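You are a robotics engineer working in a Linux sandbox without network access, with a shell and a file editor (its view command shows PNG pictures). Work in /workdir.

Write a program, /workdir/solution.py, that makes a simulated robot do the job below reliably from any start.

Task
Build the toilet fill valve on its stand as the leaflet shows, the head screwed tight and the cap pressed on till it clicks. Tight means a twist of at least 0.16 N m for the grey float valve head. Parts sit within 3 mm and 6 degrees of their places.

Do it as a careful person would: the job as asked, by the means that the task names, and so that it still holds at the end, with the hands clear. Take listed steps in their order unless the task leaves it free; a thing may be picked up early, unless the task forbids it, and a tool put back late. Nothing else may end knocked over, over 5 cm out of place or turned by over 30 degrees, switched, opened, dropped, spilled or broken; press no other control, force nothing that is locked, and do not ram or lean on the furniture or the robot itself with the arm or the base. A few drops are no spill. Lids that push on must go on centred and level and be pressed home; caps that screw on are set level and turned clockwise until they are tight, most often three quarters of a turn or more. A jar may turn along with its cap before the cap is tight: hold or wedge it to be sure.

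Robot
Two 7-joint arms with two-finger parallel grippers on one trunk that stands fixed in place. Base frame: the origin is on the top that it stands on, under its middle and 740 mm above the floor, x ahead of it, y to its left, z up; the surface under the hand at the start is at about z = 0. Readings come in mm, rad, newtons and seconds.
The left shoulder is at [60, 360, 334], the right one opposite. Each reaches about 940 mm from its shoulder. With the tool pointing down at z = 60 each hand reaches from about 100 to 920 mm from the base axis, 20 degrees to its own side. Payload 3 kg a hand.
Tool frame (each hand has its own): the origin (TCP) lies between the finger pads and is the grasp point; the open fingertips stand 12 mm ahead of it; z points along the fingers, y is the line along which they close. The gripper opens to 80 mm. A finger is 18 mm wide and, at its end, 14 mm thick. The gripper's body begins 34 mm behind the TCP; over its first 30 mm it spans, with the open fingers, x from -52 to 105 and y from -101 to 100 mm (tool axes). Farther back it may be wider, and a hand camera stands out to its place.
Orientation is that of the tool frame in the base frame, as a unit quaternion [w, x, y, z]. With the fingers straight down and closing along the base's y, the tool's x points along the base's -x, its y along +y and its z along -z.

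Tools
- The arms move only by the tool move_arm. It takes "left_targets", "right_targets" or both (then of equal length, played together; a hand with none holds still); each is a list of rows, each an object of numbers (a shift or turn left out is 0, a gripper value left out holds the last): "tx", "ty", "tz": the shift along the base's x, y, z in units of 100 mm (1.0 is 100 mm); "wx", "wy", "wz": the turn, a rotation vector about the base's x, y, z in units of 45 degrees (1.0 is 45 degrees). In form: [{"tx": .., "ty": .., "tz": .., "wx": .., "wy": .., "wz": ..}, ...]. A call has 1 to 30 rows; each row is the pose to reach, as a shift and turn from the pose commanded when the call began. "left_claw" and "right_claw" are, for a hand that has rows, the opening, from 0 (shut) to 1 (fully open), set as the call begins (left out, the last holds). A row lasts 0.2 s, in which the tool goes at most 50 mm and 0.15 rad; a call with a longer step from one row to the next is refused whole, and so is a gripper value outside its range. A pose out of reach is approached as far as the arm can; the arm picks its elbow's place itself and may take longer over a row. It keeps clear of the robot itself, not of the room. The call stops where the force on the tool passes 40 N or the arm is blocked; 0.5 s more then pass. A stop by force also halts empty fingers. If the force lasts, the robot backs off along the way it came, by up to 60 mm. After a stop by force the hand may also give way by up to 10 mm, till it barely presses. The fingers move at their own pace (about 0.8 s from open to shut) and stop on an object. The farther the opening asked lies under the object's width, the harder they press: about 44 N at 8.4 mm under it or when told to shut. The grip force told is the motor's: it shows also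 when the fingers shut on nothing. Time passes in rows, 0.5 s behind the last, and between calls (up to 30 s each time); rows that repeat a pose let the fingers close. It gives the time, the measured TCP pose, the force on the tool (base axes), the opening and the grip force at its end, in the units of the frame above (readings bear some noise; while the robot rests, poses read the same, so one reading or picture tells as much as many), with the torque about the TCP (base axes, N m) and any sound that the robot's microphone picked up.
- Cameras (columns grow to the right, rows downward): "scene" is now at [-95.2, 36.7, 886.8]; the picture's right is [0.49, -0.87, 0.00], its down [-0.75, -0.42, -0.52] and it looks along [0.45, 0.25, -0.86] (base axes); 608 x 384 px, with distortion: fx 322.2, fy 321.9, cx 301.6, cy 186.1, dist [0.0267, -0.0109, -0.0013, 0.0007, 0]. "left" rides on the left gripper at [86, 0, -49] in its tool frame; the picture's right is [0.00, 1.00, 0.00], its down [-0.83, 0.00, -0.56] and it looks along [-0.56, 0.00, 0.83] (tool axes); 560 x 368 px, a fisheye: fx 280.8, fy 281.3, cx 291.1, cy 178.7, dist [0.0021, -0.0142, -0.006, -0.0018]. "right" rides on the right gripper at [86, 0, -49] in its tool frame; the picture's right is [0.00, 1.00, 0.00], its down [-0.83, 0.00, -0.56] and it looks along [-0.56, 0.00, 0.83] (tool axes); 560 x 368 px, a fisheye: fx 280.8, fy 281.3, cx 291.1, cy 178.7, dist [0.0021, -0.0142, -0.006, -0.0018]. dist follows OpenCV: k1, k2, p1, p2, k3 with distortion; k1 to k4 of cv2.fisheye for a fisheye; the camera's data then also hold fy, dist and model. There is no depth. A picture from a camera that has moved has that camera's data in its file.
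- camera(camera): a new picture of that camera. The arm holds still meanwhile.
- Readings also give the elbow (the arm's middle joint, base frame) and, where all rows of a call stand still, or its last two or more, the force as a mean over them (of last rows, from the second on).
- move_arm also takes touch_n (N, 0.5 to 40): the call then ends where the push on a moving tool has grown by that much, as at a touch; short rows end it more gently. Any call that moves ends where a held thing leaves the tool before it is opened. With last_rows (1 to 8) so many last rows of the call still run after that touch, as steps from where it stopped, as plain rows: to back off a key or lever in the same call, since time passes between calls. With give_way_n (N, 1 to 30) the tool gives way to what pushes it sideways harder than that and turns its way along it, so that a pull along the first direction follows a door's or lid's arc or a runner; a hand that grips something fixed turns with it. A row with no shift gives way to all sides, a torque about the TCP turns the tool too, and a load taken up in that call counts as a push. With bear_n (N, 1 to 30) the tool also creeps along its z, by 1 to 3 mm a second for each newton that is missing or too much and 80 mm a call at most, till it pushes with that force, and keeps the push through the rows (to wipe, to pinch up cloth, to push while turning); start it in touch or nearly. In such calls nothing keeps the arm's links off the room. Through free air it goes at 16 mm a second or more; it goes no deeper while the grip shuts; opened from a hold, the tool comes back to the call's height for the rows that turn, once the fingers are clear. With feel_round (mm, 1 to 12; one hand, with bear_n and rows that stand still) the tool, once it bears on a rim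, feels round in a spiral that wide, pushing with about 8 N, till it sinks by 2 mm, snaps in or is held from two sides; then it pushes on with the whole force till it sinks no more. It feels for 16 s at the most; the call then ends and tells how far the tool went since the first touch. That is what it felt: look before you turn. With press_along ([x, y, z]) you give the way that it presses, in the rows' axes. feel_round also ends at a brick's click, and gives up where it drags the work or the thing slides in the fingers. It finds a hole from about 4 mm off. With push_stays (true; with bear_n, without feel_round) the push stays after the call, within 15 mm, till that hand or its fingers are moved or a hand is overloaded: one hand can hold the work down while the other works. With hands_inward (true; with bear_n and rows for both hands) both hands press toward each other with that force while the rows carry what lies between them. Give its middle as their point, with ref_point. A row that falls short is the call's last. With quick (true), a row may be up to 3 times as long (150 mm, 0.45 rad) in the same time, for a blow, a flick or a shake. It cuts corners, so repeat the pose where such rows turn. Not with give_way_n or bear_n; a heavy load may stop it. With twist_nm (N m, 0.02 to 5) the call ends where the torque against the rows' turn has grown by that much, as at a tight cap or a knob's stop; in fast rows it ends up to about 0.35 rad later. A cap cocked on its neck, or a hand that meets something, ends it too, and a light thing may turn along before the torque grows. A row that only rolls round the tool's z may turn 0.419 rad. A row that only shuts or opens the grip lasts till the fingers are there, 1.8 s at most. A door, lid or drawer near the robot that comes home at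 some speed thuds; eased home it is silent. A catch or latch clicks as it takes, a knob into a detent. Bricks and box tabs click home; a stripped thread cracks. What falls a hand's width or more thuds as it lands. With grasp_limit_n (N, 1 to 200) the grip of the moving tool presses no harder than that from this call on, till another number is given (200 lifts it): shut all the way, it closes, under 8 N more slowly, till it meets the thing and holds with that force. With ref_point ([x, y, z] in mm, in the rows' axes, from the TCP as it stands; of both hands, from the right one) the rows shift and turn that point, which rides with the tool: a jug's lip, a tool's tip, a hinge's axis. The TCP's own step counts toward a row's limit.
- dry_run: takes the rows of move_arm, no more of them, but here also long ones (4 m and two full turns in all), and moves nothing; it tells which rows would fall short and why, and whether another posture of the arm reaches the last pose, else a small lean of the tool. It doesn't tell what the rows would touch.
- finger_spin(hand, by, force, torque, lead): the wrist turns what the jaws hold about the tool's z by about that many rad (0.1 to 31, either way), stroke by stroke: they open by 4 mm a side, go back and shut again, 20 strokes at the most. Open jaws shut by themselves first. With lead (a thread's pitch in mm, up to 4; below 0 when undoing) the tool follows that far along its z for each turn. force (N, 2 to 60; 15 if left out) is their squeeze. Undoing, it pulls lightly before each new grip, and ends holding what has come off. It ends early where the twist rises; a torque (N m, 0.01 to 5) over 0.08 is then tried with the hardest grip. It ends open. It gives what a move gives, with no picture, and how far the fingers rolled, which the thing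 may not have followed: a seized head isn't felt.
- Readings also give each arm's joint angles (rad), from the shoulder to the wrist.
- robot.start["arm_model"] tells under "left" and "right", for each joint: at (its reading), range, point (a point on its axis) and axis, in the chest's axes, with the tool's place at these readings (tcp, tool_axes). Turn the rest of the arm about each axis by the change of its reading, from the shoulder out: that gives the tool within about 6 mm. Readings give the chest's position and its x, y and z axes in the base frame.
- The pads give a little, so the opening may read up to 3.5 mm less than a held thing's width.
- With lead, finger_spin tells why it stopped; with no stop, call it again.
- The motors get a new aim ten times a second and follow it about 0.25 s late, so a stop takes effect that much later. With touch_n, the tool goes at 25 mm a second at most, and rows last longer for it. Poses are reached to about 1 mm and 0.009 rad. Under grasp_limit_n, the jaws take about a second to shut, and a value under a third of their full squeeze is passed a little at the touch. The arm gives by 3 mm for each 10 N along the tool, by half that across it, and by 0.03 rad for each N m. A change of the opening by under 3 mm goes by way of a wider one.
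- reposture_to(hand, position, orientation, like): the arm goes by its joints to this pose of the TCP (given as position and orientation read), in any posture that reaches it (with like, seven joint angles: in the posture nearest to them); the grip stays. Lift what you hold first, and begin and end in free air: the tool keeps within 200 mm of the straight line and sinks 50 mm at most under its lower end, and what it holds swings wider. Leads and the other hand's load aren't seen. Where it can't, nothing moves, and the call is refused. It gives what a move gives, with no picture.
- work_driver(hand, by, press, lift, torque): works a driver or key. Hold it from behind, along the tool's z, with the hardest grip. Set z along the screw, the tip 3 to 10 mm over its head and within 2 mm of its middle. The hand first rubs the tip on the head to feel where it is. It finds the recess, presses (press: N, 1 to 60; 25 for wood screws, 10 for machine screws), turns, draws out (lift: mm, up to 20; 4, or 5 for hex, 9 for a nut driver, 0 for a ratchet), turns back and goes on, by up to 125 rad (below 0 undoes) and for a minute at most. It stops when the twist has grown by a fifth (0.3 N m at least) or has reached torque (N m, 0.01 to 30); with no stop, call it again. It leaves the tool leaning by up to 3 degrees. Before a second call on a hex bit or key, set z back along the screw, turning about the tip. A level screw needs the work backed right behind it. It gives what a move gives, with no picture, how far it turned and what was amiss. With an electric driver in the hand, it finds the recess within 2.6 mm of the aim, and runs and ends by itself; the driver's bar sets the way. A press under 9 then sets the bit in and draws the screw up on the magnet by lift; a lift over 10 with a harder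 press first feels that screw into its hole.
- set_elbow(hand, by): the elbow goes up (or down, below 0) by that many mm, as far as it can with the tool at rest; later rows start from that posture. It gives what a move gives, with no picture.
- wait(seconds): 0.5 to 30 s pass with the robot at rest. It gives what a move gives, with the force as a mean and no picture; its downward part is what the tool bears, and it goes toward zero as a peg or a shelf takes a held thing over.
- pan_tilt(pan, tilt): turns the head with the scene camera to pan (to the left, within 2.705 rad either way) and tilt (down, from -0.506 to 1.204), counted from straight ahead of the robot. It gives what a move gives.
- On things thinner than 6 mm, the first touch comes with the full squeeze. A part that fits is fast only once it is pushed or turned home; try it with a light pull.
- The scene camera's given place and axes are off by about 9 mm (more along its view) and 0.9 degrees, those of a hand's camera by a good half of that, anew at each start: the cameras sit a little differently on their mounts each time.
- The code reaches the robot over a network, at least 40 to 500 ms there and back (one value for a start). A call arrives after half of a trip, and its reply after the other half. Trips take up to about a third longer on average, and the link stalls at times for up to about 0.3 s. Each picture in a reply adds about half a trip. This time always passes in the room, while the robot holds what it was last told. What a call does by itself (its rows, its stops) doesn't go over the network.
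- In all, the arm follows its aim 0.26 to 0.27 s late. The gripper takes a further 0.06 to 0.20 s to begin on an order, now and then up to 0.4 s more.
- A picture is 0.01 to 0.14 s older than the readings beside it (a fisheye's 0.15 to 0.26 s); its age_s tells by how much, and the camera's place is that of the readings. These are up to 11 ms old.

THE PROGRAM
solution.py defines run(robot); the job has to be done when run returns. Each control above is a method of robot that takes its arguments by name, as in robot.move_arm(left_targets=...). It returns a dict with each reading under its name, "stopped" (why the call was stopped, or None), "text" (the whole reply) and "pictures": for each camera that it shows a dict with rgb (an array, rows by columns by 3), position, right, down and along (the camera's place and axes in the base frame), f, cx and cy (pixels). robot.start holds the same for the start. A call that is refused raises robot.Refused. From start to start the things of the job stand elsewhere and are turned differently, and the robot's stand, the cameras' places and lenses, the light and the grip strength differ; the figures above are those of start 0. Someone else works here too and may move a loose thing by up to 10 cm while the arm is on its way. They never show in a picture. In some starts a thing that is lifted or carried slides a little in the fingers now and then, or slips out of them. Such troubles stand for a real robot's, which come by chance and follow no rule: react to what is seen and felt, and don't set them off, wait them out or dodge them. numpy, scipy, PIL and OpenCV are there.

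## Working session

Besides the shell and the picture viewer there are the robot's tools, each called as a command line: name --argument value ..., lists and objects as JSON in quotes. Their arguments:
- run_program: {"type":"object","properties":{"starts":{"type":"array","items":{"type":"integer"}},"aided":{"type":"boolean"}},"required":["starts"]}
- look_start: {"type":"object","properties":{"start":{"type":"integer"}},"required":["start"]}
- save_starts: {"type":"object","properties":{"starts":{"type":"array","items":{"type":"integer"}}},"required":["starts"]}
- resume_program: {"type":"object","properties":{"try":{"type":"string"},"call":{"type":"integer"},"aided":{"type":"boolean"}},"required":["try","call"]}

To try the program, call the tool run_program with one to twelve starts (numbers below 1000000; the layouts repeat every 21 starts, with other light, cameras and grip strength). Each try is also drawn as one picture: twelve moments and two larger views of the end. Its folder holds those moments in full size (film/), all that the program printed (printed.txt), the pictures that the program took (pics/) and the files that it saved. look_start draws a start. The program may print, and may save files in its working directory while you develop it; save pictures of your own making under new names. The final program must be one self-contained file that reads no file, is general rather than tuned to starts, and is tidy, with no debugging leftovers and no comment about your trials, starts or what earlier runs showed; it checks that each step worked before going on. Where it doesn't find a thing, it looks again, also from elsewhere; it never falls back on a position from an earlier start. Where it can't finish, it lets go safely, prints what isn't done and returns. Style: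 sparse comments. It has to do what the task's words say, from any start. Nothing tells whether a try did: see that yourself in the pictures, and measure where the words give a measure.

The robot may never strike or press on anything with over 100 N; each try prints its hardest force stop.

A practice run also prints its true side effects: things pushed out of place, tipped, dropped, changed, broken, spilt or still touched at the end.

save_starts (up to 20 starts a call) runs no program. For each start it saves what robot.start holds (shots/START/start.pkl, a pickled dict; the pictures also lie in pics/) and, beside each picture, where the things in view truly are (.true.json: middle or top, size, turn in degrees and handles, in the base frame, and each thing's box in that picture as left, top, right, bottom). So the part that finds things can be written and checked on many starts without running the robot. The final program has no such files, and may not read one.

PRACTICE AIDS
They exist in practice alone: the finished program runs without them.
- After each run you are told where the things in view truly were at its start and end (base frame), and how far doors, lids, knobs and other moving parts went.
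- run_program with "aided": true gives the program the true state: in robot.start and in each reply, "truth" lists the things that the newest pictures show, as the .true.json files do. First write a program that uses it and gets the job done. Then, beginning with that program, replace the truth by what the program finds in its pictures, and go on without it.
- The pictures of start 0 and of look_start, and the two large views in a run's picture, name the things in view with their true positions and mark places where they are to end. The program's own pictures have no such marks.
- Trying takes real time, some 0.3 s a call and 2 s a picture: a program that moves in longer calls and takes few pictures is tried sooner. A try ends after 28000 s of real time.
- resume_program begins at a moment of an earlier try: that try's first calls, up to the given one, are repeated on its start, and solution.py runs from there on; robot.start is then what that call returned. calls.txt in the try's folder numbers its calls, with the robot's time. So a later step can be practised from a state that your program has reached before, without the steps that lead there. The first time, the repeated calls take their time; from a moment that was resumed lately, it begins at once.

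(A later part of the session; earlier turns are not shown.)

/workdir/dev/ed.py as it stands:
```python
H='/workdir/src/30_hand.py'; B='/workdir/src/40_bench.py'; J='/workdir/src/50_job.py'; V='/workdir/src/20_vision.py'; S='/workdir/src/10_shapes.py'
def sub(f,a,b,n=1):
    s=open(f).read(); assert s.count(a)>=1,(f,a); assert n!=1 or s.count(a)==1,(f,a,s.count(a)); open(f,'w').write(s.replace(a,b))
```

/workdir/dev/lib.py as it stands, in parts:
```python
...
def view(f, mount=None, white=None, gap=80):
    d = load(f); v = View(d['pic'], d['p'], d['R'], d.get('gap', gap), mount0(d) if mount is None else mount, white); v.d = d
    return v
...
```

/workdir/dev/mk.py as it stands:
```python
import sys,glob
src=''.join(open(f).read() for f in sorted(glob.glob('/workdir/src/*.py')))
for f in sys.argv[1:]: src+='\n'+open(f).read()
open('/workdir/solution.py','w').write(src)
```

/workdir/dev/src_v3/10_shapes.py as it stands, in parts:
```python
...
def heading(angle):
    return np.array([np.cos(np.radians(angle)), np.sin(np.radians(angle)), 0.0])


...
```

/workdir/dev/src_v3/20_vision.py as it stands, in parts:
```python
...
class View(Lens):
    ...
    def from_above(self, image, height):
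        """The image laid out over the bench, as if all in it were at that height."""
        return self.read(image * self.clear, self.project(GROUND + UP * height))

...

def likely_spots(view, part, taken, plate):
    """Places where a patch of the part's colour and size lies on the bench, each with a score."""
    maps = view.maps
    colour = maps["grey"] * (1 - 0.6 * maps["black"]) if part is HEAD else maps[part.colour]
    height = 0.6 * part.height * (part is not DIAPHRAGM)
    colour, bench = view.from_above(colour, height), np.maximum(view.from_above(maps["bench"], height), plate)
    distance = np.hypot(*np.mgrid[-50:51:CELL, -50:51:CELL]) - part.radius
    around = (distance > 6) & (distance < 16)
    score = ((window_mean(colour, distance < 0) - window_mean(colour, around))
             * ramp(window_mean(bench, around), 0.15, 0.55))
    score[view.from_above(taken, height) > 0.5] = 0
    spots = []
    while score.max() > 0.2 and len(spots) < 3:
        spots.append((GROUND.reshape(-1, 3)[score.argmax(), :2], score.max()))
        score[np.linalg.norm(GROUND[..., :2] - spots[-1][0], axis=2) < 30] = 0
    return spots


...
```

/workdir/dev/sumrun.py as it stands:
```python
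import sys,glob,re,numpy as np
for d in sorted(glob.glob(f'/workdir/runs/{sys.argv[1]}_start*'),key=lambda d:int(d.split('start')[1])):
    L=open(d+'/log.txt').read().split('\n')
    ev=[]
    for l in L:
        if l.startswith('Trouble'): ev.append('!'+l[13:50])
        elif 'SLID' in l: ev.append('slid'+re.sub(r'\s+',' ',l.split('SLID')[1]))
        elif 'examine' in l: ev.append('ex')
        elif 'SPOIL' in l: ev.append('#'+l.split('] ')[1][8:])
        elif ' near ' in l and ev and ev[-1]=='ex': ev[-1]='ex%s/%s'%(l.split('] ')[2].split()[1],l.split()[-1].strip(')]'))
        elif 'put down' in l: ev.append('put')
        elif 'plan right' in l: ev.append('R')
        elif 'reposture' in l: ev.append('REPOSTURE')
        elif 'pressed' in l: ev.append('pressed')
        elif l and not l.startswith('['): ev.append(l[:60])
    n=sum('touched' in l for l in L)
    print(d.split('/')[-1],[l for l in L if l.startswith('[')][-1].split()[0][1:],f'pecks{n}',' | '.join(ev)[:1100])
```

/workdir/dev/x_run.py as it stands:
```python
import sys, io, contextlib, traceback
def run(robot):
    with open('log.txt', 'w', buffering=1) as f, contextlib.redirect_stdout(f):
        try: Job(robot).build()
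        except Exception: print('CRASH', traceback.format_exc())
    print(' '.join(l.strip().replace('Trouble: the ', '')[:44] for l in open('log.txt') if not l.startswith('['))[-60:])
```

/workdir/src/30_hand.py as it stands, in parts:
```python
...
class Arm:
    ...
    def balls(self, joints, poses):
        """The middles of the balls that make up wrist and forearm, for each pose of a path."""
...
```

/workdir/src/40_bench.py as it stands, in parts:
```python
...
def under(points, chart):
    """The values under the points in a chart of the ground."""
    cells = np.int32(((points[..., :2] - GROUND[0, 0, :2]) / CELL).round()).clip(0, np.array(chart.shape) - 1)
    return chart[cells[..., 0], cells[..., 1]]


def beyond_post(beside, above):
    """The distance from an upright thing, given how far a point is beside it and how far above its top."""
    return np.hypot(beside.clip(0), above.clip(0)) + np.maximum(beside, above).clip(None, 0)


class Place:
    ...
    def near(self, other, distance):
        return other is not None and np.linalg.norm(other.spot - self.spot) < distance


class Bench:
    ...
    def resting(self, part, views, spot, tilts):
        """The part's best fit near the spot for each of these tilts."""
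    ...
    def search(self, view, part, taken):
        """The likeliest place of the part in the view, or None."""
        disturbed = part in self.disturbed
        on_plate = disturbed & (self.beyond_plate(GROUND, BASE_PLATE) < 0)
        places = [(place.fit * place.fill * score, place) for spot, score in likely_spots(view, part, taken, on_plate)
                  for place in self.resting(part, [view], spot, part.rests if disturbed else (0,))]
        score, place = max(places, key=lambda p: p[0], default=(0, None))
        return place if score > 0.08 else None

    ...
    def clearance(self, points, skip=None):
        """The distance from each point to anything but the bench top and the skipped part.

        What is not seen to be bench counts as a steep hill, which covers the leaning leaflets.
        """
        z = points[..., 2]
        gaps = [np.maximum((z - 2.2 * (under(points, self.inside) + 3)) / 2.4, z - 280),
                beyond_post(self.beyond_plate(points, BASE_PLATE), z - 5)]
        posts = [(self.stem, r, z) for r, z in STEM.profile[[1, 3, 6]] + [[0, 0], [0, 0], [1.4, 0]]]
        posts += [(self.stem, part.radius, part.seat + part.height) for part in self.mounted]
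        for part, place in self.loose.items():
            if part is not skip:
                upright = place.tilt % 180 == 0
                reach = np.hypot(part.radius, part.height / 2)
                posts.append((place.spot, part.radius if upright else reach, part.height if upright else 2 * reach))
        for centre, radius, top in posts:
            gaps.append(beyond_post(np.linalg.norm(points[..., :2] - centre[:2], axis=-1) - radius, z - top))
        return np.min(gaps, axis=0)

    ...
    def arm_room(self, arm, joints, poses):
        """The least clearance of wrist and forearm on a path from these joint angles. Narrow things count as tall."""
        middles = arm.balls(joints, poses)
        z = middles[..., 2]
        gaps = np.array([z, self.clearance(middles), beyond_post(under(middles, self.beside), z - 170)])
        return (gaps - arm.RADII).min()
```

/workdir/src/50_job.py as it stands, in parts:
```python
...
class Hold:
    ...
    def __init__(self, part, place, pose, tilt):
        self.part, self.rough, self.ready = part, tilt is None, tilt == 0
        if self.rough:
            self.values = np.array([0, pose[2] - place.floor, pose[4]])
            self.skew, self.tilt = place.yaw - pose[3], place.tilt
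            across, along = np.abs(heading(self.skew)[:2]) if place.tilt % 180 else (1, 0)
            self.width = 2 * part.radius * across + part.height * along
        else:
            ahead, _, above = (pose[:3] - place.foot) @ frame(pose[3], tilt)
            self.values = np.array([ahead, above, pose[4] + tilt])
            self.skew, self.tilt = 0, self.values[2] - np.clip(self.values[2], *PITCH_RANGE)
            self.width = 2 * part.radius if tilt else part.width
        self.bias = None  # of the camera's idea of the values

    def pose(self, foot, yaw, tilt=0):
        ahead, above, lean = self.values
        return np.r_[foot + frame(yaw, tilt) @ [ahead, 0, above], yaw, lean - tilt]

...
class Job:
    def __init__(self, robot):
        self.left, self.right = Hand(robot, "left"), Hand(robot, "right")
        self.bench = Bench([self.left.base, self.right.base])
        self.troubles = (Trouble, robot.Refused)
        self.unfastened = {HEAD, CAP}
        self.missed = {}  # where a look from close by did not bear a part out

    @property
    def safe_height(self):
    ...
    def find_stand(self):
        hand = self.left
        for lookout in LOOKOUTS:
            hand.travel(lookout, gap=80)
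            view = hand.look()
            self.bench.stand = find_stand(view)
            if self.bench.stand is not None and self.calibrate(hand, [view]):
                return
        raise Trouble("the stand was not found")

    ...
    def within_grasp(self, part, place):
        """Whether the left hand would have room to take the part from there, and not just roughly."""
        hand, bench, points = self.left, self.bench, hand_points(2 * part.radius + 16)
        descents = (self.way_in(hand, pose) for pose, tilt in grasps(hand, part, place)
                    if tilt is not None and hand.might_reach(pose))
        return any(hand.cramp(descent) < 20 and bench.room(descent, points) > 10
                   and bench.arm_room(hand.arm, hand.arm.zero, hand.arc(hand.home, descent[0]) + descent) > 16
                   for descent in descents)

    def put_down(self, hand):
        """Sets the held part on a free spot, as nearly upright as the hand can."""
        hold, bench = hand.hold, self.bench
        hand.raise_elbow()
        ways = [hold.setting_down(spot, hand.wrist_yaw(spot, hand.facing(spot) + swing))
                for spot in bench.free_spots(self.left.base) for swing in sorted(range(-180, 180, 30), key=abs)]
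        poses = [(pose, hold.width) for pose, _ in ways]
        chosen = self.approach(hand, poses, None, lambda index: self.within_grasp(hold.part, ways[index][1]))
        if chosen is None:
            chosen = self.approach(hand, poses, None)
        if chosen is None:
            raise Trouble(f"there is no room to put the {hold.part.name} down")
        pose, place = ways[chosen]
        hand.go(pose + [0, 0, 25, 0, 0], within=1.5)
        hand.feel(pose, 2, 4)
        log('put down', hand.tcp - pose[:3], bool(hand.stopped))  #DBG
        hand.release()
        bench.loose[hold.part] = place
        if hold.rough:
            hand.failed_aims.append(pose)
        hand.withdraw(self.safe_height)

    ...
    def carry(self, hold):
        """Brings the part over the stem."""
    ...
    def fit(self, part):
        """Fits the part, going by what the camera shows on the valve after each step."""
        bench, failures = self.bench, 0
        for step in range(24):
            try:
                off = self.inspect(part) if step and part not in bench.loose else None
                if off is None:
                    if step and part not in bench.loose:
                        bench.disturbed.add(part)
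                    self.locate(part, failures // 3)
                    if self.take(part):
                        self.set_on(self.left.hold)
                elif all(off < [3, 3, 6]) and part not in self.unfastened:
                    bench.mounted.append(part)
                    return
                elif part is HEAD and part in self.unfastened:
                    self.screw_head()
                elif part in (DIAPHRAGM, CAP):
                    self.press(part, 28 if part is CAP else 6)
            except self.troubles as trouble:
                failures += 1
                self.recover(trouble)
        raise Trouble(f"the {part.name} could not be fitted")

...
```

```bash
cd /workdir/dev; python3 - <<'E'
from ed import *
sub(B,'''        What is not seen to be bench counts as a steep hill, which covers the leaning leaflets.
        """
        z = points[..., 2]
        gaps = [np.maximum((z - 2.2 * (under(points, self.inside) + 3)) / 2.4, z - 280),
''','''        What is not seen to be bench counts as a steep hill, which covers the leaning leaflets,
        or as a tall post where it is narrow.
        """
        z = points[..., 2]
        gaps = [np.maximum((z - 2.2 * (under(points, self.inside) + 3)) / 2.4, z - 280),
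                beyond_post(under(points, self.beside), z - 170),
''')
sub(B,'''        """The least clearance of wrist and forearm on a path from these joint angles. Narrow things count as tall."""
        middles = arm.balls(joints, poses)
        z = middles[..., 2]
        gaps = np.array([z, self.clearance(middles), beyond_post(under(middles, self.beside), z - 170)])
        return (gaps - arm.RADII).min()
''','''        """The least clearance of wrist and forearm on a path that begins at these joint angles."""
        middles = arm.balls(joints, poses)
        return (np.minimum(self.clearance(middles), middles[..., 2]) - arm.RADII).min()
''')
sub(B,'''        places = [(place.fit * place.fill * score, place) for spot, score in likely_spots(view, part, taken, on_plate)
                  for place in self.resting(part, [view], spot, part.rests if disturbed else (0,))]
''','''        ruled_out = (view.from_above(taken, 0.6 * part.height) > 0.5) | (disturbed and self.inside > 5)
        places = [(place.fit * place.fill * score, place)
                  for spot, score in likely_spots(view, part, ruled_out, on_plate)
                  for place in self.resting(part, [view], spot, part.rests if disturbed else (0,))]
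''')
sub(V,"def likely_spots(view, part, taken, plate):","def likely_spots(view, part, ruled_out, plate):")
sub(V,"score[view.from_above(taken, height) > 0.5] = 0","score[ruled_out] = 0")
sub(J,'''                    if step and part not in bench.loose:
                        bench.disturbed.add(part)
''','')
sub(J,'''        hand = self.left
        self.carry(hold)
''','''        hand = self.left
        self.bench.disturbed.add(hold.part)
        self.carry(hold)
''')
sub(J,'''            self.values = np.array([0, pose[2] - place.floor, pose[4]])
''','''            self.values = np.array([(pose[:2] - place.spot) @ heading(pose[3])[:2], pose[2] - place.floor, pose[4]])
''')
sub(J,'''        if hold.rough:
            hand.failed_aims.append(pose)
''','''        self.used.append((hold.part, place))
''')
sub(J,'''        self.missed = {}  # where a look from close by did not bear a part out
''','''        self.missed = {}  # where a look from close by did not bear a part out
        self.used = []    # where parts were put down
''')
sub(J,'''        """Whether the left hand would have room to take the part from there, and not just roughly."""
''','''        """Whether the left hand would have room to take the part from there, and not just roughly."""
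        if any(other is part and place.near(old, 10) and place.tilt == old.tilt for other, old in self.used):
            return False
''')
E
grep -n "from_above(taken\|height = 0.6" ../src/*.py; cd ..; python3 dev/mk.py dev/dbg.py dev/x_run.py
```

```text
../src/20_vision.py:226:    height = 0.6 * part.height * (part is not DIAPHRAGM)
../src/40_bench.py:101:        ruled_out = (view.from_above(taken, 0.6 * part.height) > 0.5) | (disturbed and self.inside > 5)
```

```bash
cd /workdir/dev; python3 - <<'E'
from ed import *
sub(B,'''        ruled_out = (view.from_above(taken, 0.6 * part.height) > 0.5) | (disturbed and self.inside > 5)
        places = [(place.fit * place.fill * score, place)
                  for spot, score in likely_spots(view, part, ruled_out, on_plate)
''','''        occupied = disturbed and self.inside > 5
        places = [(place.fit * place.fill * score, place)
                  for spot, score in likely_spots(view, part, taken, on_plate, occupied)
''')
sub(V,"def likely_spots(view, part, ruled_out, plate):","def likely_spots(view, part, taken, plate, occupied):")
sub(V,"score[ruled_out] = 0","score[(view.from_above(taken, height) > 0.5) | occupied] = 0")
E
cd ..; python3 dev/mk.py dev/dbg.py dev/x_run.py; (cd dev; timeout 100 python3 t_chain.py 5 029_start10 | head -5)
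```

```text
10  ring 90 [377. 435.] r0 ->(293,555)t90 p12 ->(293,555)t0 p0 OK 4s
10  ring 90 [210. 101.] p12 ->(320,578)t0 p0 OK 3s
10 float 90 [296. 509.] r-8 ->(293,555)t90 p33 ->(293,555)t0 p0 OK 5s
10 float 90 [386. 253.] p12 ->(320,578)t0 p0 OK 4s
10 float 180 [394. 108.] p33 ->(293,555)t-90 p24 ->(194,552)t0 p-16 OK 7sTraceback (most recent call last):
  File "/workdir/dev/t_chain.py", line 40, in <module>
    print(run[9:],part.name[-5:],tilt,spot[:2].round(),*out,'%.0fs'%(time.time()-t0),flush=True)
    ~~~~~^^^^^^^^^^^^^^^^^^^^^^^^^^^^^^^^^^^^^^^^^^^^^^^^^^^^^^^^^^^^^^^^^^^^^^^^^^^^^^^^^^^^^^^
BrokenPipeError: [Errno 32] Broken pipe
Exception ignored on flushing sys.stdout:
BrokenPipeError: [Errno 32] Broken pipe
```

run_program --starts '[21,22,23,24,25,26,27,28,29,31,32,33]' --aided true

```text
start 21: the program ran to its end; ended at 467 s after 288 calls; force stops 0; side effects: none; picture: runs/031_start21/film.png
truly, at the start (base frame, mm): yellow lock ring middle [370.0, 202.0, 7.0], turned -88.0 degrees; black float middle [386.0, 328.0, 22.0], turned -78.0 degrees; red diaphragm middle [232.0, 364.0, 10.0], turned -82.0 degrees; grey float valve head middle [405.0, 415.0, 19.0], turned -89.0 degrees; teal top cap middle [396.0, 496.0, 14.0], turned -81.0 degrees; mixer lever middle [249.0, -137.0, 128.0], turned -35.0 degrees; chrome dome middle [268.0, -110.0, 100.0], turned -35.0 degrees; mixer leaflet middle [547.0, -240.0, 133.0], turned -90.0 degrees; fill valve leaflet middle [558.0, 307.0, 133.0], turned -89.0 degrees; new cartridge middle [357.0, -246.0, 33.0], turned -35.0 degrees
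truly, at the end (base frame, mm): yellow lock ring middle [288.0, 180.0, 47.0], turned -84.0 degrees; black float middle [288.0, 181.0, 76.0], turned -96.0 degrees; grey float valve head middle [288.0, 180.0, 130.0], turned -122.0 degrees; teal top cap middle [288.0, 180.0, 155.0], turned -127.0 degrees; mixer lever middle [249.0, -137.0, 128.0], turned -35.0 degrees; chrome dome middle [268.0, -110.0, 100.0], turned -35.0 degrees; mixer leaflet middle [547.0, -240.0, 133.0], turned -90.0 degrees; new cartridge middle [357.0, -246.0, 33.0], turned -35.0 degrees; scrap tray middle [318.0, -365.0, 13.0], turned -90.0 degrees
The fill valve is built.

start 22: the program ran to its end; ended at 478 s after 325 calls; force stops 0; side effects: none; picture: runs/031_start22/film.png
truly, at the start (base frame, mm): yellow lock ring middle [278.0, 323.0, 7.0], turned -95.0 degrees; black float middle [406.0, 278.0, 22.0], turned -103.0 degrees; red diaphragm middle [204.0, 274.0, 10.0], turned -65.0 degrees; grey float valve head middle [383.0, 367.0, 19.0], turned -71.0 degrees; teal top cap middle [296.0, 497.0, 14.0], turned -51.0 degrees; mixer leaflet middle [547.0, -240.0, 133.0], turned -90.0 degrees; mixer lever middle [249.0, -137.0, 128.0], turned -35.0 degrees; fill valve leaflet middle [565.0, 338.0, 133.0], turned -94.0 degrees; chrome dome middle [268.0, -110.0, 100.0], turned -35.0 degrees
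truly, at the end (base frame, mm): yellow lock ring middle [288.0, 180.0, 47.0], turned -108.0 degrees; black float middle [288.0, 180.0, 76.0], turned -113.0 degrees; grey float valve head middle [288.0, 180.0, 130.0], turned -93.0 degrees; teal top cap middle [288.0, 180.0, 155.0], turned -105.0 degrees; mixer lever middle [249.0, -137.0, 128.0], turned -35.0 degrees; chrome dome middle [268.0, -110.0, 100.0], turned -35.0 degrees; mixer leaflet middle [547.0, -240.0, 133.0], turned -90.0 degrees; new cartridge middle [357.0, -246.0, 33.0], turned -35.0 degrees; scrap tray middle [318.0, -365.0, 13.0], turned -90.0 degrees
The fill valve is built.

start 23: the program ran to its end; ended at 599 s after 323 calls; force stops 0; side effects: none; picture: runs/031_start23/film.png
truly, at the start (base frame, mm): yellow lock ring middle [198.0, 171.0, 7.0], turned -50.0 degrees; black float middle [389.0, 333.0, 22.0], turned -84.0 degrees; red diaphragm middle [169.0, 263.0, 10.0], turned -81.0 degrees; grey float valve head middle [399.0, 427.0, 19.0], turned -95.0 degrees; teal top cap middle [336.0, 463.0, 14.0], turned -86.0 degrees; fill valve leaflet middle [546.0, 299.0, 133.0], turned -91.0 degrees; mixer lever middle [249.0, -137.0, 128.0], turned -35.0 degrees; chrome dome middle [268.0, -110.0, 100.0], turned -35.0 degrees
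truly, at the end (base frame, mm): yellow lock ring middle [288.0, 180.0, 47.0], turned 21.0 degrees; black float middle [288.0, 179.0, 76.0], turned -103.0 degrees; grey float valve head middle [288.0, 180.0, 130.0], turned -130.0 degrees; teal top cap middle [288.0, 180.0, 155.0], turned -130.0 degrees; mixer lever middle [249.0, -137.0, 128.0], turned -35.0 degrees; chrome dome middle [268.0, -110.0, 100.0], turned -35.0 degrees; mixer leaflet middle [547.0, -240.0, 133.0], turned -90.0 degrees; new cartridge middle [357.0, -246.0, 33.0], turned -35.0 degrees; scrap tray middle [318.0, -365.0, 13.0], turned -90.0 degrees
The fill valve is built.

start 24: the program ran to its end; ended at 5913 s after 8092 calls; force stops 0; side effects: none; picture: runs/031_start24/film.png
truly, at the start (base frame, mm): yellow lock ring middle [219.0, 321.0, 7.0], turned -74.0 degrees; black float middle [383.0, 217.0, 22.0], turned -101.0 degrees; red diaphragm middle [158.0, 271.0, 10.0], turned -90.0 degrees; grey float valve head middle [401.0, 330.0, 19.0], turned -106.0 degrees; teal top cap middle [360.0, 433.0, 14.0], turned -111.0 degrees; mixer lever middle [249.0, -137.0, 128.0], turned -35.0 degrees; fill valve leaflet middle [568.0, 282.0, 133.0], turned -87.0 degrees; chrome dome middle [268.0, -110.0, 100.0], turned -35.0 degrees; mixer leaflet middle [547.0, -240.0, 133.0], turned -90.0 degrees
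truly, at the end (base frame, mm): yellow lock ring middle [288.0, 180.0, 47.0], turned -86.0 degrees; black float middle [289.0, 181.0, 76.0], turned -101.0 degrees; red diaphragm middle [158.0, 271.0, 10.0], turned -90.0 degrees; grey float valve head middle [288.0, 180.0, 130.0], turned -124.0 degrees; teal top cap middle [360.0, 433.0, 14.0], turned -111.0 degrees; mixer lever middle [249.0, -137.0, 128.0], turned -35.0 degrees; chrome dome middle [268.0, -110.0, 100.0], turned -35.0 degrees; mixer leaflet middle [547.0, -240.0, 133.0], turned -90.0 degrees; new cartridge middle [357.0, -246.0, 33.0], turned -35.0 degrees; scrap tray middle [318.0, -365.0, 13.0], turned -90.0 degrees
iaphragm could not be fitted Not fitted: diaphragm, top cap.

start 25: the program ran to its end; ended at 468 s after 316 calls; force stops 0; side effects: none; picture: runs/031_start25/film.png
truly, at the start (base frame, mm): yellow lock ring middle [200.0, 282.0, 7.0], turned -81.0 degrees; black float middle [371.0, 252.0, 22.0], turned -82.0 degrees; red diaphragm middle [403.0, 354.0, 10.0], turned -52.0 degrees; grey float valve head middle [396.0, 441.0, 19.0], turned -105.0 degrees; teal top cap middle [276.0, 512.0, 14.0], turned -118.0 degrees; fill valve leaflet middle [559.0, 334.0, 133.0], turned -85.0 degrees; mixer leaflet middle [547.0, -240.0, 133.0], turned -90.0 degrees; mixer lever middle [249.0, -137.0, 128.0], turned -35.0 degrees; chrome dome middle [268.0, -110.0, 100.0], turned -35.0 degrees
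truly, at the end (base frame, mm): yellow lock ring middle [288.0, 180.0, 47.0], turned -124.0 degrees; black float middle [288.0, 180.0, 76.0], turned -84.0 degrees; grey float valve head middle [288.0, 180.0, 130.0], turned -140.0 degrees; teal top cap middle [288.0, 180.0, 155.0], turned 168.0 degrees; mixer lever middle [249.0, -137.0, 128.0], turned -35.0 degrees; chrome dome middle [268.0, -110.0, 100.0], turned -35.0 degrees; mixer leaflet middle [547.0, -240.0, 133.0], turned -90.0 degrees; new cartridge middle [357.0, -246.0, 33.0], turned -35.0 degrees; scrap tray middle [318.0, -365.0, 13.0], turned -90.0 degrees
cap is no longer where it was seen. The fill valve is built.

start 26: the program ran to its end; ended at 498 s after 284 calls; force stops 0; side effects: none; picture: runs/031_start26/film.png
truly, at the start (base frame, mm): yellow lock ring middle [201.0, 288.0, 7.0], turned -118.0 degrees; black float middle [390.0, 279.0, 22.0], turned -107.0 degrees; red diaphragm middle [368.0, 356.0, 10.0], turned -63.0 degrees; grey float valve head middle [389.0, 418.0, 19.0], turned -91.0 degrees; teal top cap middle [338.0, 491.0, 14.0], turned -113.0 degrees; fill valve leaflet middle [551.0, 315.0, 133.0], turned -94.0 degrees; mixer lever middle [249.0, -137.0, 128.0], turned -35.0 degrees; chrome dome middle [268.0, -110.0, 100.0], turned -35.0 degrees; mixer leaflet middle [547.0, -240.0, 133.0], turned -90.0 degrees
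truly, at the end (base frame, mm): yellow lock ring middle [288.0, 180.0, 47.0], turned -168.0 degrees; black float middle [288.0, 181.0, 76.0], turned -116.0 degrees; grey float valve head middle [288.0, 180.0, 130.0], turned -125.0 degrees; teal top cap middle [288.0, 180.0, 155.0], turned -161.0 degrees; mixer lever middle [249.0, -137.0, 128.0], turned -35.0 degrees; chrome dome middle [268.0, -110.0, 100.0], turned -35.0 degrees; mixer leaflet middle [547.0, -240.0, 133.0], turned -90.0 degrees; new cartridge middle [357.0, -246.0, 33.0], turned -35.0 degrees; scrap tray middle [318.0, -365.0, 13.0], turned -90.0 degrees
The fill valve is built.

start 27: the program ran to its end; ended at 692 s after 592 calls; force stops 0; side effects: none; picture: runs/031_start27/film.png
truly, at the start (base frame, mm): yellow lock ring middle [302.0, 289.0, 7.0], turned -64.0 degrees; black float middle [386.0, 320.0, 22.0], turned -102.0 degrees; red diaphragm middle [192.0, 304.0, 10.0], turned -112.0 degrees; grey float valve head middle [398.0, 403.0, 19.0], turned -90.0 degrees; teal top cap middle [324.0, 483.0, 14.0], turned -110.0 degrees; fill valve leaflet middle [547.0, 383.0, 133.0], turned -86.0 degrees; mixer leaflet middle [547.0, -240.0, 133.0], turned -90.0 degrees; mixer lever middle [249.0, -137.0, 128.0], turned -35.0 degrees; chrome dome middle [268.0, -110.0, 100.0], turned -35.0 degrees
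truly, at the end (base frame, mm): yellow lock ring middle [288.0, 180.0, 47.0], turned 10.0 degrees; black float middle [288.0, 180.0, 76.0], turned -148.0 degrees; grey float valve head middle [288.0, 180.0, 130.0], turned -117.0 degrees; teal top cap middle [288.0, 180.0, 155.0], turned -158.0 degrees; mixer lever middle [249.0, -137.0, 128.0], turned -35.0 degrees; chrome dome middle [268.0, -110.0, 100.0], turned -35.0 degrees; mixer leaflet middle [547.0, -240.0, 133.0], turned -90.0 degrees; new cartridge middle [357.0, -246.0, 33.0], turned -35.0 degrees; scrap tray middle [318.0, -365.0, 13.0], turned -90.0 degrees; fill valve leaflet middle [547.0, 383.0, 133.0], turned -86.0 degrees
aphragm slipped out of the fingers. The fill valve is built.

start 28: the program ran to its end; ended at 603 s after 389 calls; force stops 0; side effects: none; picture: runs/031_start28/film.png
truly, at the start (base frame, mm): yellow lock ring middle [191.0, 287.0, 7.0], turned -106.0 degrees; black float middle [400.0, 218.0, 22.0], turned -82.0 degrees; red diaphragm middle [388.0, 291.0, 10.0], turned -79.0 degrees; grey float valve head middle [403.0, 360.0, 19.0], turned -72.0 degrees; teal top cap middle [233.0, 428.0, 14.0], turned -81.0 degrees; fill valve leaflet middle [557.0, 278.0, 133.0], turned -89.0 degrees; mixer leaflet middle [547.0, -240.0, 133.0], turned -90.0 degrees; mixer lever middle [249.0, -137.0, 128.0], turned -35.0 degrees; chrome dome middle [268.0, -110.0, 100.0], turned -35.0 degrees
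truly, at the end (base frame, mm): yellow lock ring middle [288.0, 180.0, 47.0], turned -35.0 degrees; black float middle [288.0, 180.0, 76.0], turned -82.0 degrees; grey float valve head middle [288.0, 180.0, 130.0], turned -102.0 degrees; teal top cap middle [288.0, 180.0, 155.0], turned -126.0 degrees; mixer lever middle [249.0, -137.0, 128.0], turned -35.0 degrees; chrome dome middle [268.0, -110.0, 100.0], turned -35.0 degrees; mixer leaflet middle [547.0, -240.0, 133.0], turned -90.0 degrees; new cartridge middle [357.0, -246.0, 33.0], turned -35.0 degrees; scrap tray middle [318.0, -365.0, 13.0], turned -90.0 degrees
ing is no longer where it was seen. The fill valve is built.

start 29: the program ran to its end; ended at 694 s after 484 calls; force stops 0; side effects: none; picture: runs/031_start29/film.png
truly, at the start (base frame, mm): yellow lock ring middle [302.0, 297.0, 7.0], turned -57.0 degrees; black float middle [393.0, 220.0, 22.0], turned -92.0 degrees; red diaphragm middle [250.0, 359.0, 10.0], turned -91.0 degrees; grey float valve head middle [380.0, 384.0, 19.0], turned -72.0 degrees; teal top cap middle [378.0, 509.0, 14.0], turned -107.0 degrees; fill valve leaflet middle [559.0, 379.0, 133.0], turned -85.0 degrees; mixer leaflet middle [547.0, -240.0, 133.0], turned -90.0 degrees
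truly, at the end (base frame, mm): yellow lock ring middle [288.0, 180.0, 47.0], turned -95.0 degrees; black float middle [288.0, 180.0, 76.0], turned -94.0 degrees; grey float valve head middle [288.0, 180.0, 130.0], turned -20.0 degrees; teal top cap middle [288.0, 180.0, 155.0], turned -157.0 degrees; mixer lever middle [249.0, -137.0, 128.0], turned -35.0 degrees; chrome dome middle [268.0, -110.0, 100.0], turned -35.0 degrees; mixer leaflet middle [547.0, -240.0, 133.0], turned -90.0 degrees; new cartridge middle [357.0, -246.0, 33.0], turned -35.0 degrees; scrap tray middle [318.0, -365.0, 13.0], turned -90.0 degrees; fill valve leaflet middle [559.0, 379.0, 133.0], turned -85.0 degrees
ead is no longer where it was seen. The fill valve is built.

start 31: the program ran to its end; ended at 513 s after 313 calls; force stops 0; side effects: none; picture: runs/031_start31/film.png
truly, at the start (base frame, mm): yellow lock ring middle [226.0, 291.0, 7.0], turned -117.0 degrees; black float middle [389.0, 243.0, 22.0], turned -57.0 degrees; red diaphragm middle [227.0, 366.0, 10.0], turned -58.0 degrees; grey float valve head middle [398.0, 362.0, 19.0], turned -57.0 degrees; teal top cap middle [299.0, 450.0, 14.0], turned -82.0 degrees; fill valve leaflet middle [558.0, 350.0, 133.0], turned -91.0 degrees; mixer lever middle [249.0, -137.0, 128.0], turned -35.0 degrees; chrome dome middle [268.0, -110.0, 100.0], turned -35.0 degrees; mixer leaflet middle [547.0, -240.0, 133.0], turned -90.0 degrees
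truly, at the end (base frame, mm): yellow lock ring middle [288.0, 180.0, 47.0], turned -101.0 degrees; black float middle [288.0, 180.0, 76.0], turned -61.0 degrees; grey float valve head middle [288.0, 180.0, 130.0], turned -78.0 degrees; teal top cap middle [288.0, 180.0, 155.0], turned -108.0 degrees; mixer lever middle [249.0, -137.0, 128.0], turned -35.0 degrees; chrome dome middle [268.0, -110.0, 100.0], turned -35.0 degrees; mixer leaflet middle [547.0, -240.0, 133.0], turned -90.0 degrees; new cartridge middle [357.0, -246.0, 33.0], turned -35.0 degrees; scrap tray middle [318.0, -365.0, 13.0], turned -90.0 degrees
cap is no longer where it was seen. The fill valve is built.

start 32: the program ran to its end; ended at 533 s after 283 calls; force stops 0; side effects: none; picture: runs/031_start32/film.png
truly, at the start (base frame, mm): yellow lock ring middle [300.0, 288.0, 7.0], turned -62.0 degrees; black float middle [427.0, 333.0, 22.0], turned -108.0 degrees; red diaphragm middle [227.0, 320.0, 10.0], turned -81.0 degrees; grey float valve head middle [427.0, 437.0, 19.0], turned -72.0 degrees; teal top cap middle [239.0, 510.0, 14.0], turned -87.0 degrees; mixer leaflet middle [547.0, -240.0, 133.0], turned -90.0 degrees; fill valve leaflet middle [582.0, 344.0, 133.0], turned -90.0 degrees; mixer lever middle [249.0, -137.0, 128.0], turned -35.0 degrees; chrome dome middle [268.0, -110.0, 100.0], turned -35.0 degrees
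truly, at the end (base frame, mm): yellow lock ring middle [288.0, 180.0, 47.0], turned -39.0 degrees; black float middle [287.0, 180.0, 76.0], turned -127.0 degrees; grey float valve head middle [288.0, 180.0, 130.0], turned -106.0 degrees; teal top cap middle [288.0, 180.0, 155.0], turned -150.0 degrees; mixer lever middle [249.0, -137.0, 128.0], turned -35.0 degrees; chrome dome middle [268.0, -110.0, 100.0], turned -35.0 degrees; mixer leaflet middle [547.0, -240.0, 133.0], turned -90.0 degrees; new cartridge middle [357.0, -246.0, 33.0], turned -35.0 degrees; scrap tray middle [318.0, -365.0, 13.0], turned -90.0 degrees
The fill valve is built.

start 33: the program ran to its end; ended at 534 s after 287 calls; force stops 0; side effects: none; picture: runs/031_start33/film.png
truly, at the start (base frame, mm): yellow lock ring middle [199.0, 221.0, 7.0], turned -117.0 degrees; black float middle [396.0, 253.0, 22.0], turned -125.0 degrees; red diaphragm middle [279.0, 298.0, 10.0], turned -96.0 degrees; grey float valve head middle [385.0, 415.0, 19.0], turned -79.0 degrees; teal top cap middle [236.0, 508.0, 14.0], turned -71.0 degrees; fill valve leaflet middle [562.0, 301.0, 133.0], turned -86.0 degrees; mixer leaflet middle [547.0, -240.0, 133.0], turned -90.0 degrees; mixer lever middle [249.0, -137.0, 128.0], turned -35.0 degrees; chrome dome middle [268.0, -110.0, 100.0], turned -35.0 degrees
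truly, at the end (base frame, mm): yellow lock ring middle [288.0, 180.0, 47.0], turned -79.0 degrees; black float middle [288.0, 181.0, 76.0], turned -130.0 degrees; grey float valve head middle [288.0, 180.0, 130.0], turned -112.0 degrees; teal top cap middle [288.0, 180.0, 155.0], turned -135.0 degrees; mixer lever middle [249.0, -137.0, 128.0], turned -35.0 degrees; chrome dome middle [268.0, -110.0, 100.0], turned -35.0 degrees; mixer leaflet middle [547.0, -240.0, 133.0], turned -90.0 degrees; new cartridge middle [357.0, -246.0, 33.0], turned -35.0 degrees; scrap tray middle [318.0, -365.0, 13.0], turned -90.0 degrees
The fill valve is built.
```

```bash
cd /workdir; python3 dev/sumrun.py 031 | cut -c1-330; grep -A14 "inspect valve head" runs/031_start24/log.txt | tail -14 | cut -c1-200; grep -c "over " runs/031_start24/log.txt;  grep -h "plan right" runs/0*/log.txt | cut -c1-100 | awk '{$1="";$2="";print}' | sort | uniq | head -30
```

```text
031_start21 460s pecks5 The fill valve is built.
031_start22 471s pecks5 R | R | put | The fill valve is built.
031_start23 591s pecks5 R | R | put | The fill valve is built.
031_start24 5899s pecks3 !lock ring is no longer where it was s | ex0/0 | !diaphragm is out of reach. | !diaphragm is out of reach. | !diaphragm is out of reach. | !diaphragm is out of reach. | !diaphragm is out of reach. | !diaphragm is out of reach. | !diaphragm is out of reach. | !diaphragm is out of reach. | !diaphragm is ou
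031_start25 461s pecks5 slid [-1.75 1.28 1.64] | !top cap is no longer where it was see | ex0/0 | The fill valve is built.
031_start26 491s pecks5 The fill valve is built.
031_start27 685s pecks5 !lock ring is no longer where it was s | !lock ring slipped out of the fingers. | slid [-0.05 2.41 0.35] | !diaphragm slipped out of the fingers. | ex0/0 | The fill valve is built.
031_start28 596s pecks5 !lock ring is no longer where it was s | ex0/0 | R | R | put | ex0/0 | The fill valve is built.
031_start29 687s pecks5 !valve head slipped out of the fingers | ex180/180 | !valve head slipped out of the fingers | ex67/67 | put | !valve head is no longer where it was  | slid [-0.17 3.98 1.45] | The fill valve is built.
031_start31 506s pecks5 !top cap is no longer where it was see | ex0/0 | The fill valve is built.
031_start32 525s pecks5 The fill valve is built.
031_start33 526s pecks5 The fill valve is built.
[442s p30] survey ('ragm', [159.0, 271.0], 0, 0.8) (' cap', [360.0, 433.0], 0, 0.64)
[473s p34] calibrate right [-3.96  2.14  9.91 -0.07 -0.54 -0.35] [287.85 179.79   0.1 ] 0.74
Trouble: the diaphragm is out of reach.
[567s p34] recover [344.7 639.6 380.6] [ 379.2 -249.4  380. ]
[583s p35] survey ('ragm', [158.0, 271.0], 0, 0.8) (' cap', [360.0, 432.0], 0, 0.66)
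Trouble: the diaphragm is out of reach.
[687s p35] recover [345.4 640.  378.5] [ 380.9 -249.9  380.2]
[703s p36] survey ('ragm', [158.0, 271.0], 0, 0.81) (' cap', [360.0, 433.0], 0, 0.69)
Trouble: the diaphragm is out of reach.
[806s p36] recover [346.5 641.5 380.3] [ 379.8 -250.4  379.1]
[823s p37] survey ('ragm', [159.0, 270.0], 0, 0.83) (' cap', [361.0, 432.0], 0, 0.83)
Trouble: the diaphragm is out of reach.
[898s p37] recover [346.1 639.5 380.7] [ 379.7 -250.3  380. ]
[916s p38] survey ('ragm', [158.0, 270.0], 0, 0.86) (' cap', [360.0, 432.0], 0, 0.83)
45
  plan right [156.27 86.58 24.01 77.84 31.31] [-5.74 24.01 31.31] 16
  plan right [157.18 92.64 22.6 122.84 32.57] 11 16 5
  plan right [157.45 92.23 21.8 122.84 23.58] 27
  plan right [158. 270.59 22.47 126.17 33. ] 11 16 8
  plan right [158.08 244.54 17.62 170.79 24. ] 49
  plan right [158.11 271.56 22.47 126.17 33. ] [ 0. 22.47 33. ] 16
  plan right [159.23 86.72 24.01 107.84 31.31] [-5.74 24.01 31.31] 16
  plan right [168.74 230.36 21.11 124.56 12. ] 27
  plan right [169.14 58.12 21.7 75.37 12.21] 27
  plan right [169.56 263.16 22.12 125.03 24. ] 27
  plan right [170.03 263.42 22.12 124.98 24. ] 27
  plan right [170.08 263.16 22.12 124.99 24. ] 27
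  plan right [184.9 255.66 21.11 168.53 12. ] 11 16 1
  plan right [185.16 255.7 21.11 168.51 12. ] 27
  plan right [191.38 287.86 16.62 153.54 24. ] 33 16 0
  plan right [193.8 303.88 22.12 168.61 24. ] 21
  plan right [203.47 51.68 18.8 220.77 23.84] 49
  plan right [203.59 51.96 15.4 -19.23 12.03] 44.85
  plan right [204.65 275.65 21.11 167.19 12. ] 27
  plan right [204.76 274.38 21.11 167.15 12. ] [ 0. 21.11 12. ] 16
  plan right [204.82 274.26 21.11 167.14 12. ] 27
  plan right [205.01 274.17 21.11 167.12 12. ] 27 0
  plan right [207.04 274.99 21.11 166.96 12. ] 27
  plan right [225.93 292.81 15.61 150.69 12. ] 44.8
  plan right [328.77 336.48 22.2 158.88 24.43] 27
  plan right [344.9 359.74 21.2 68.4 12. ] [-0.28 21.2 12. ] 16
  plan right [344.93 359.81 21.4 68.4 12.35] 27
  plan right [345.11 360.28 21.7 68.4 12.25] 11 16 0
  plan right [345.15 360.38 21.1 68.4 12.02] 27
  plan right [359.79 359.5 20.6 67.38 12.28] 27 0
```

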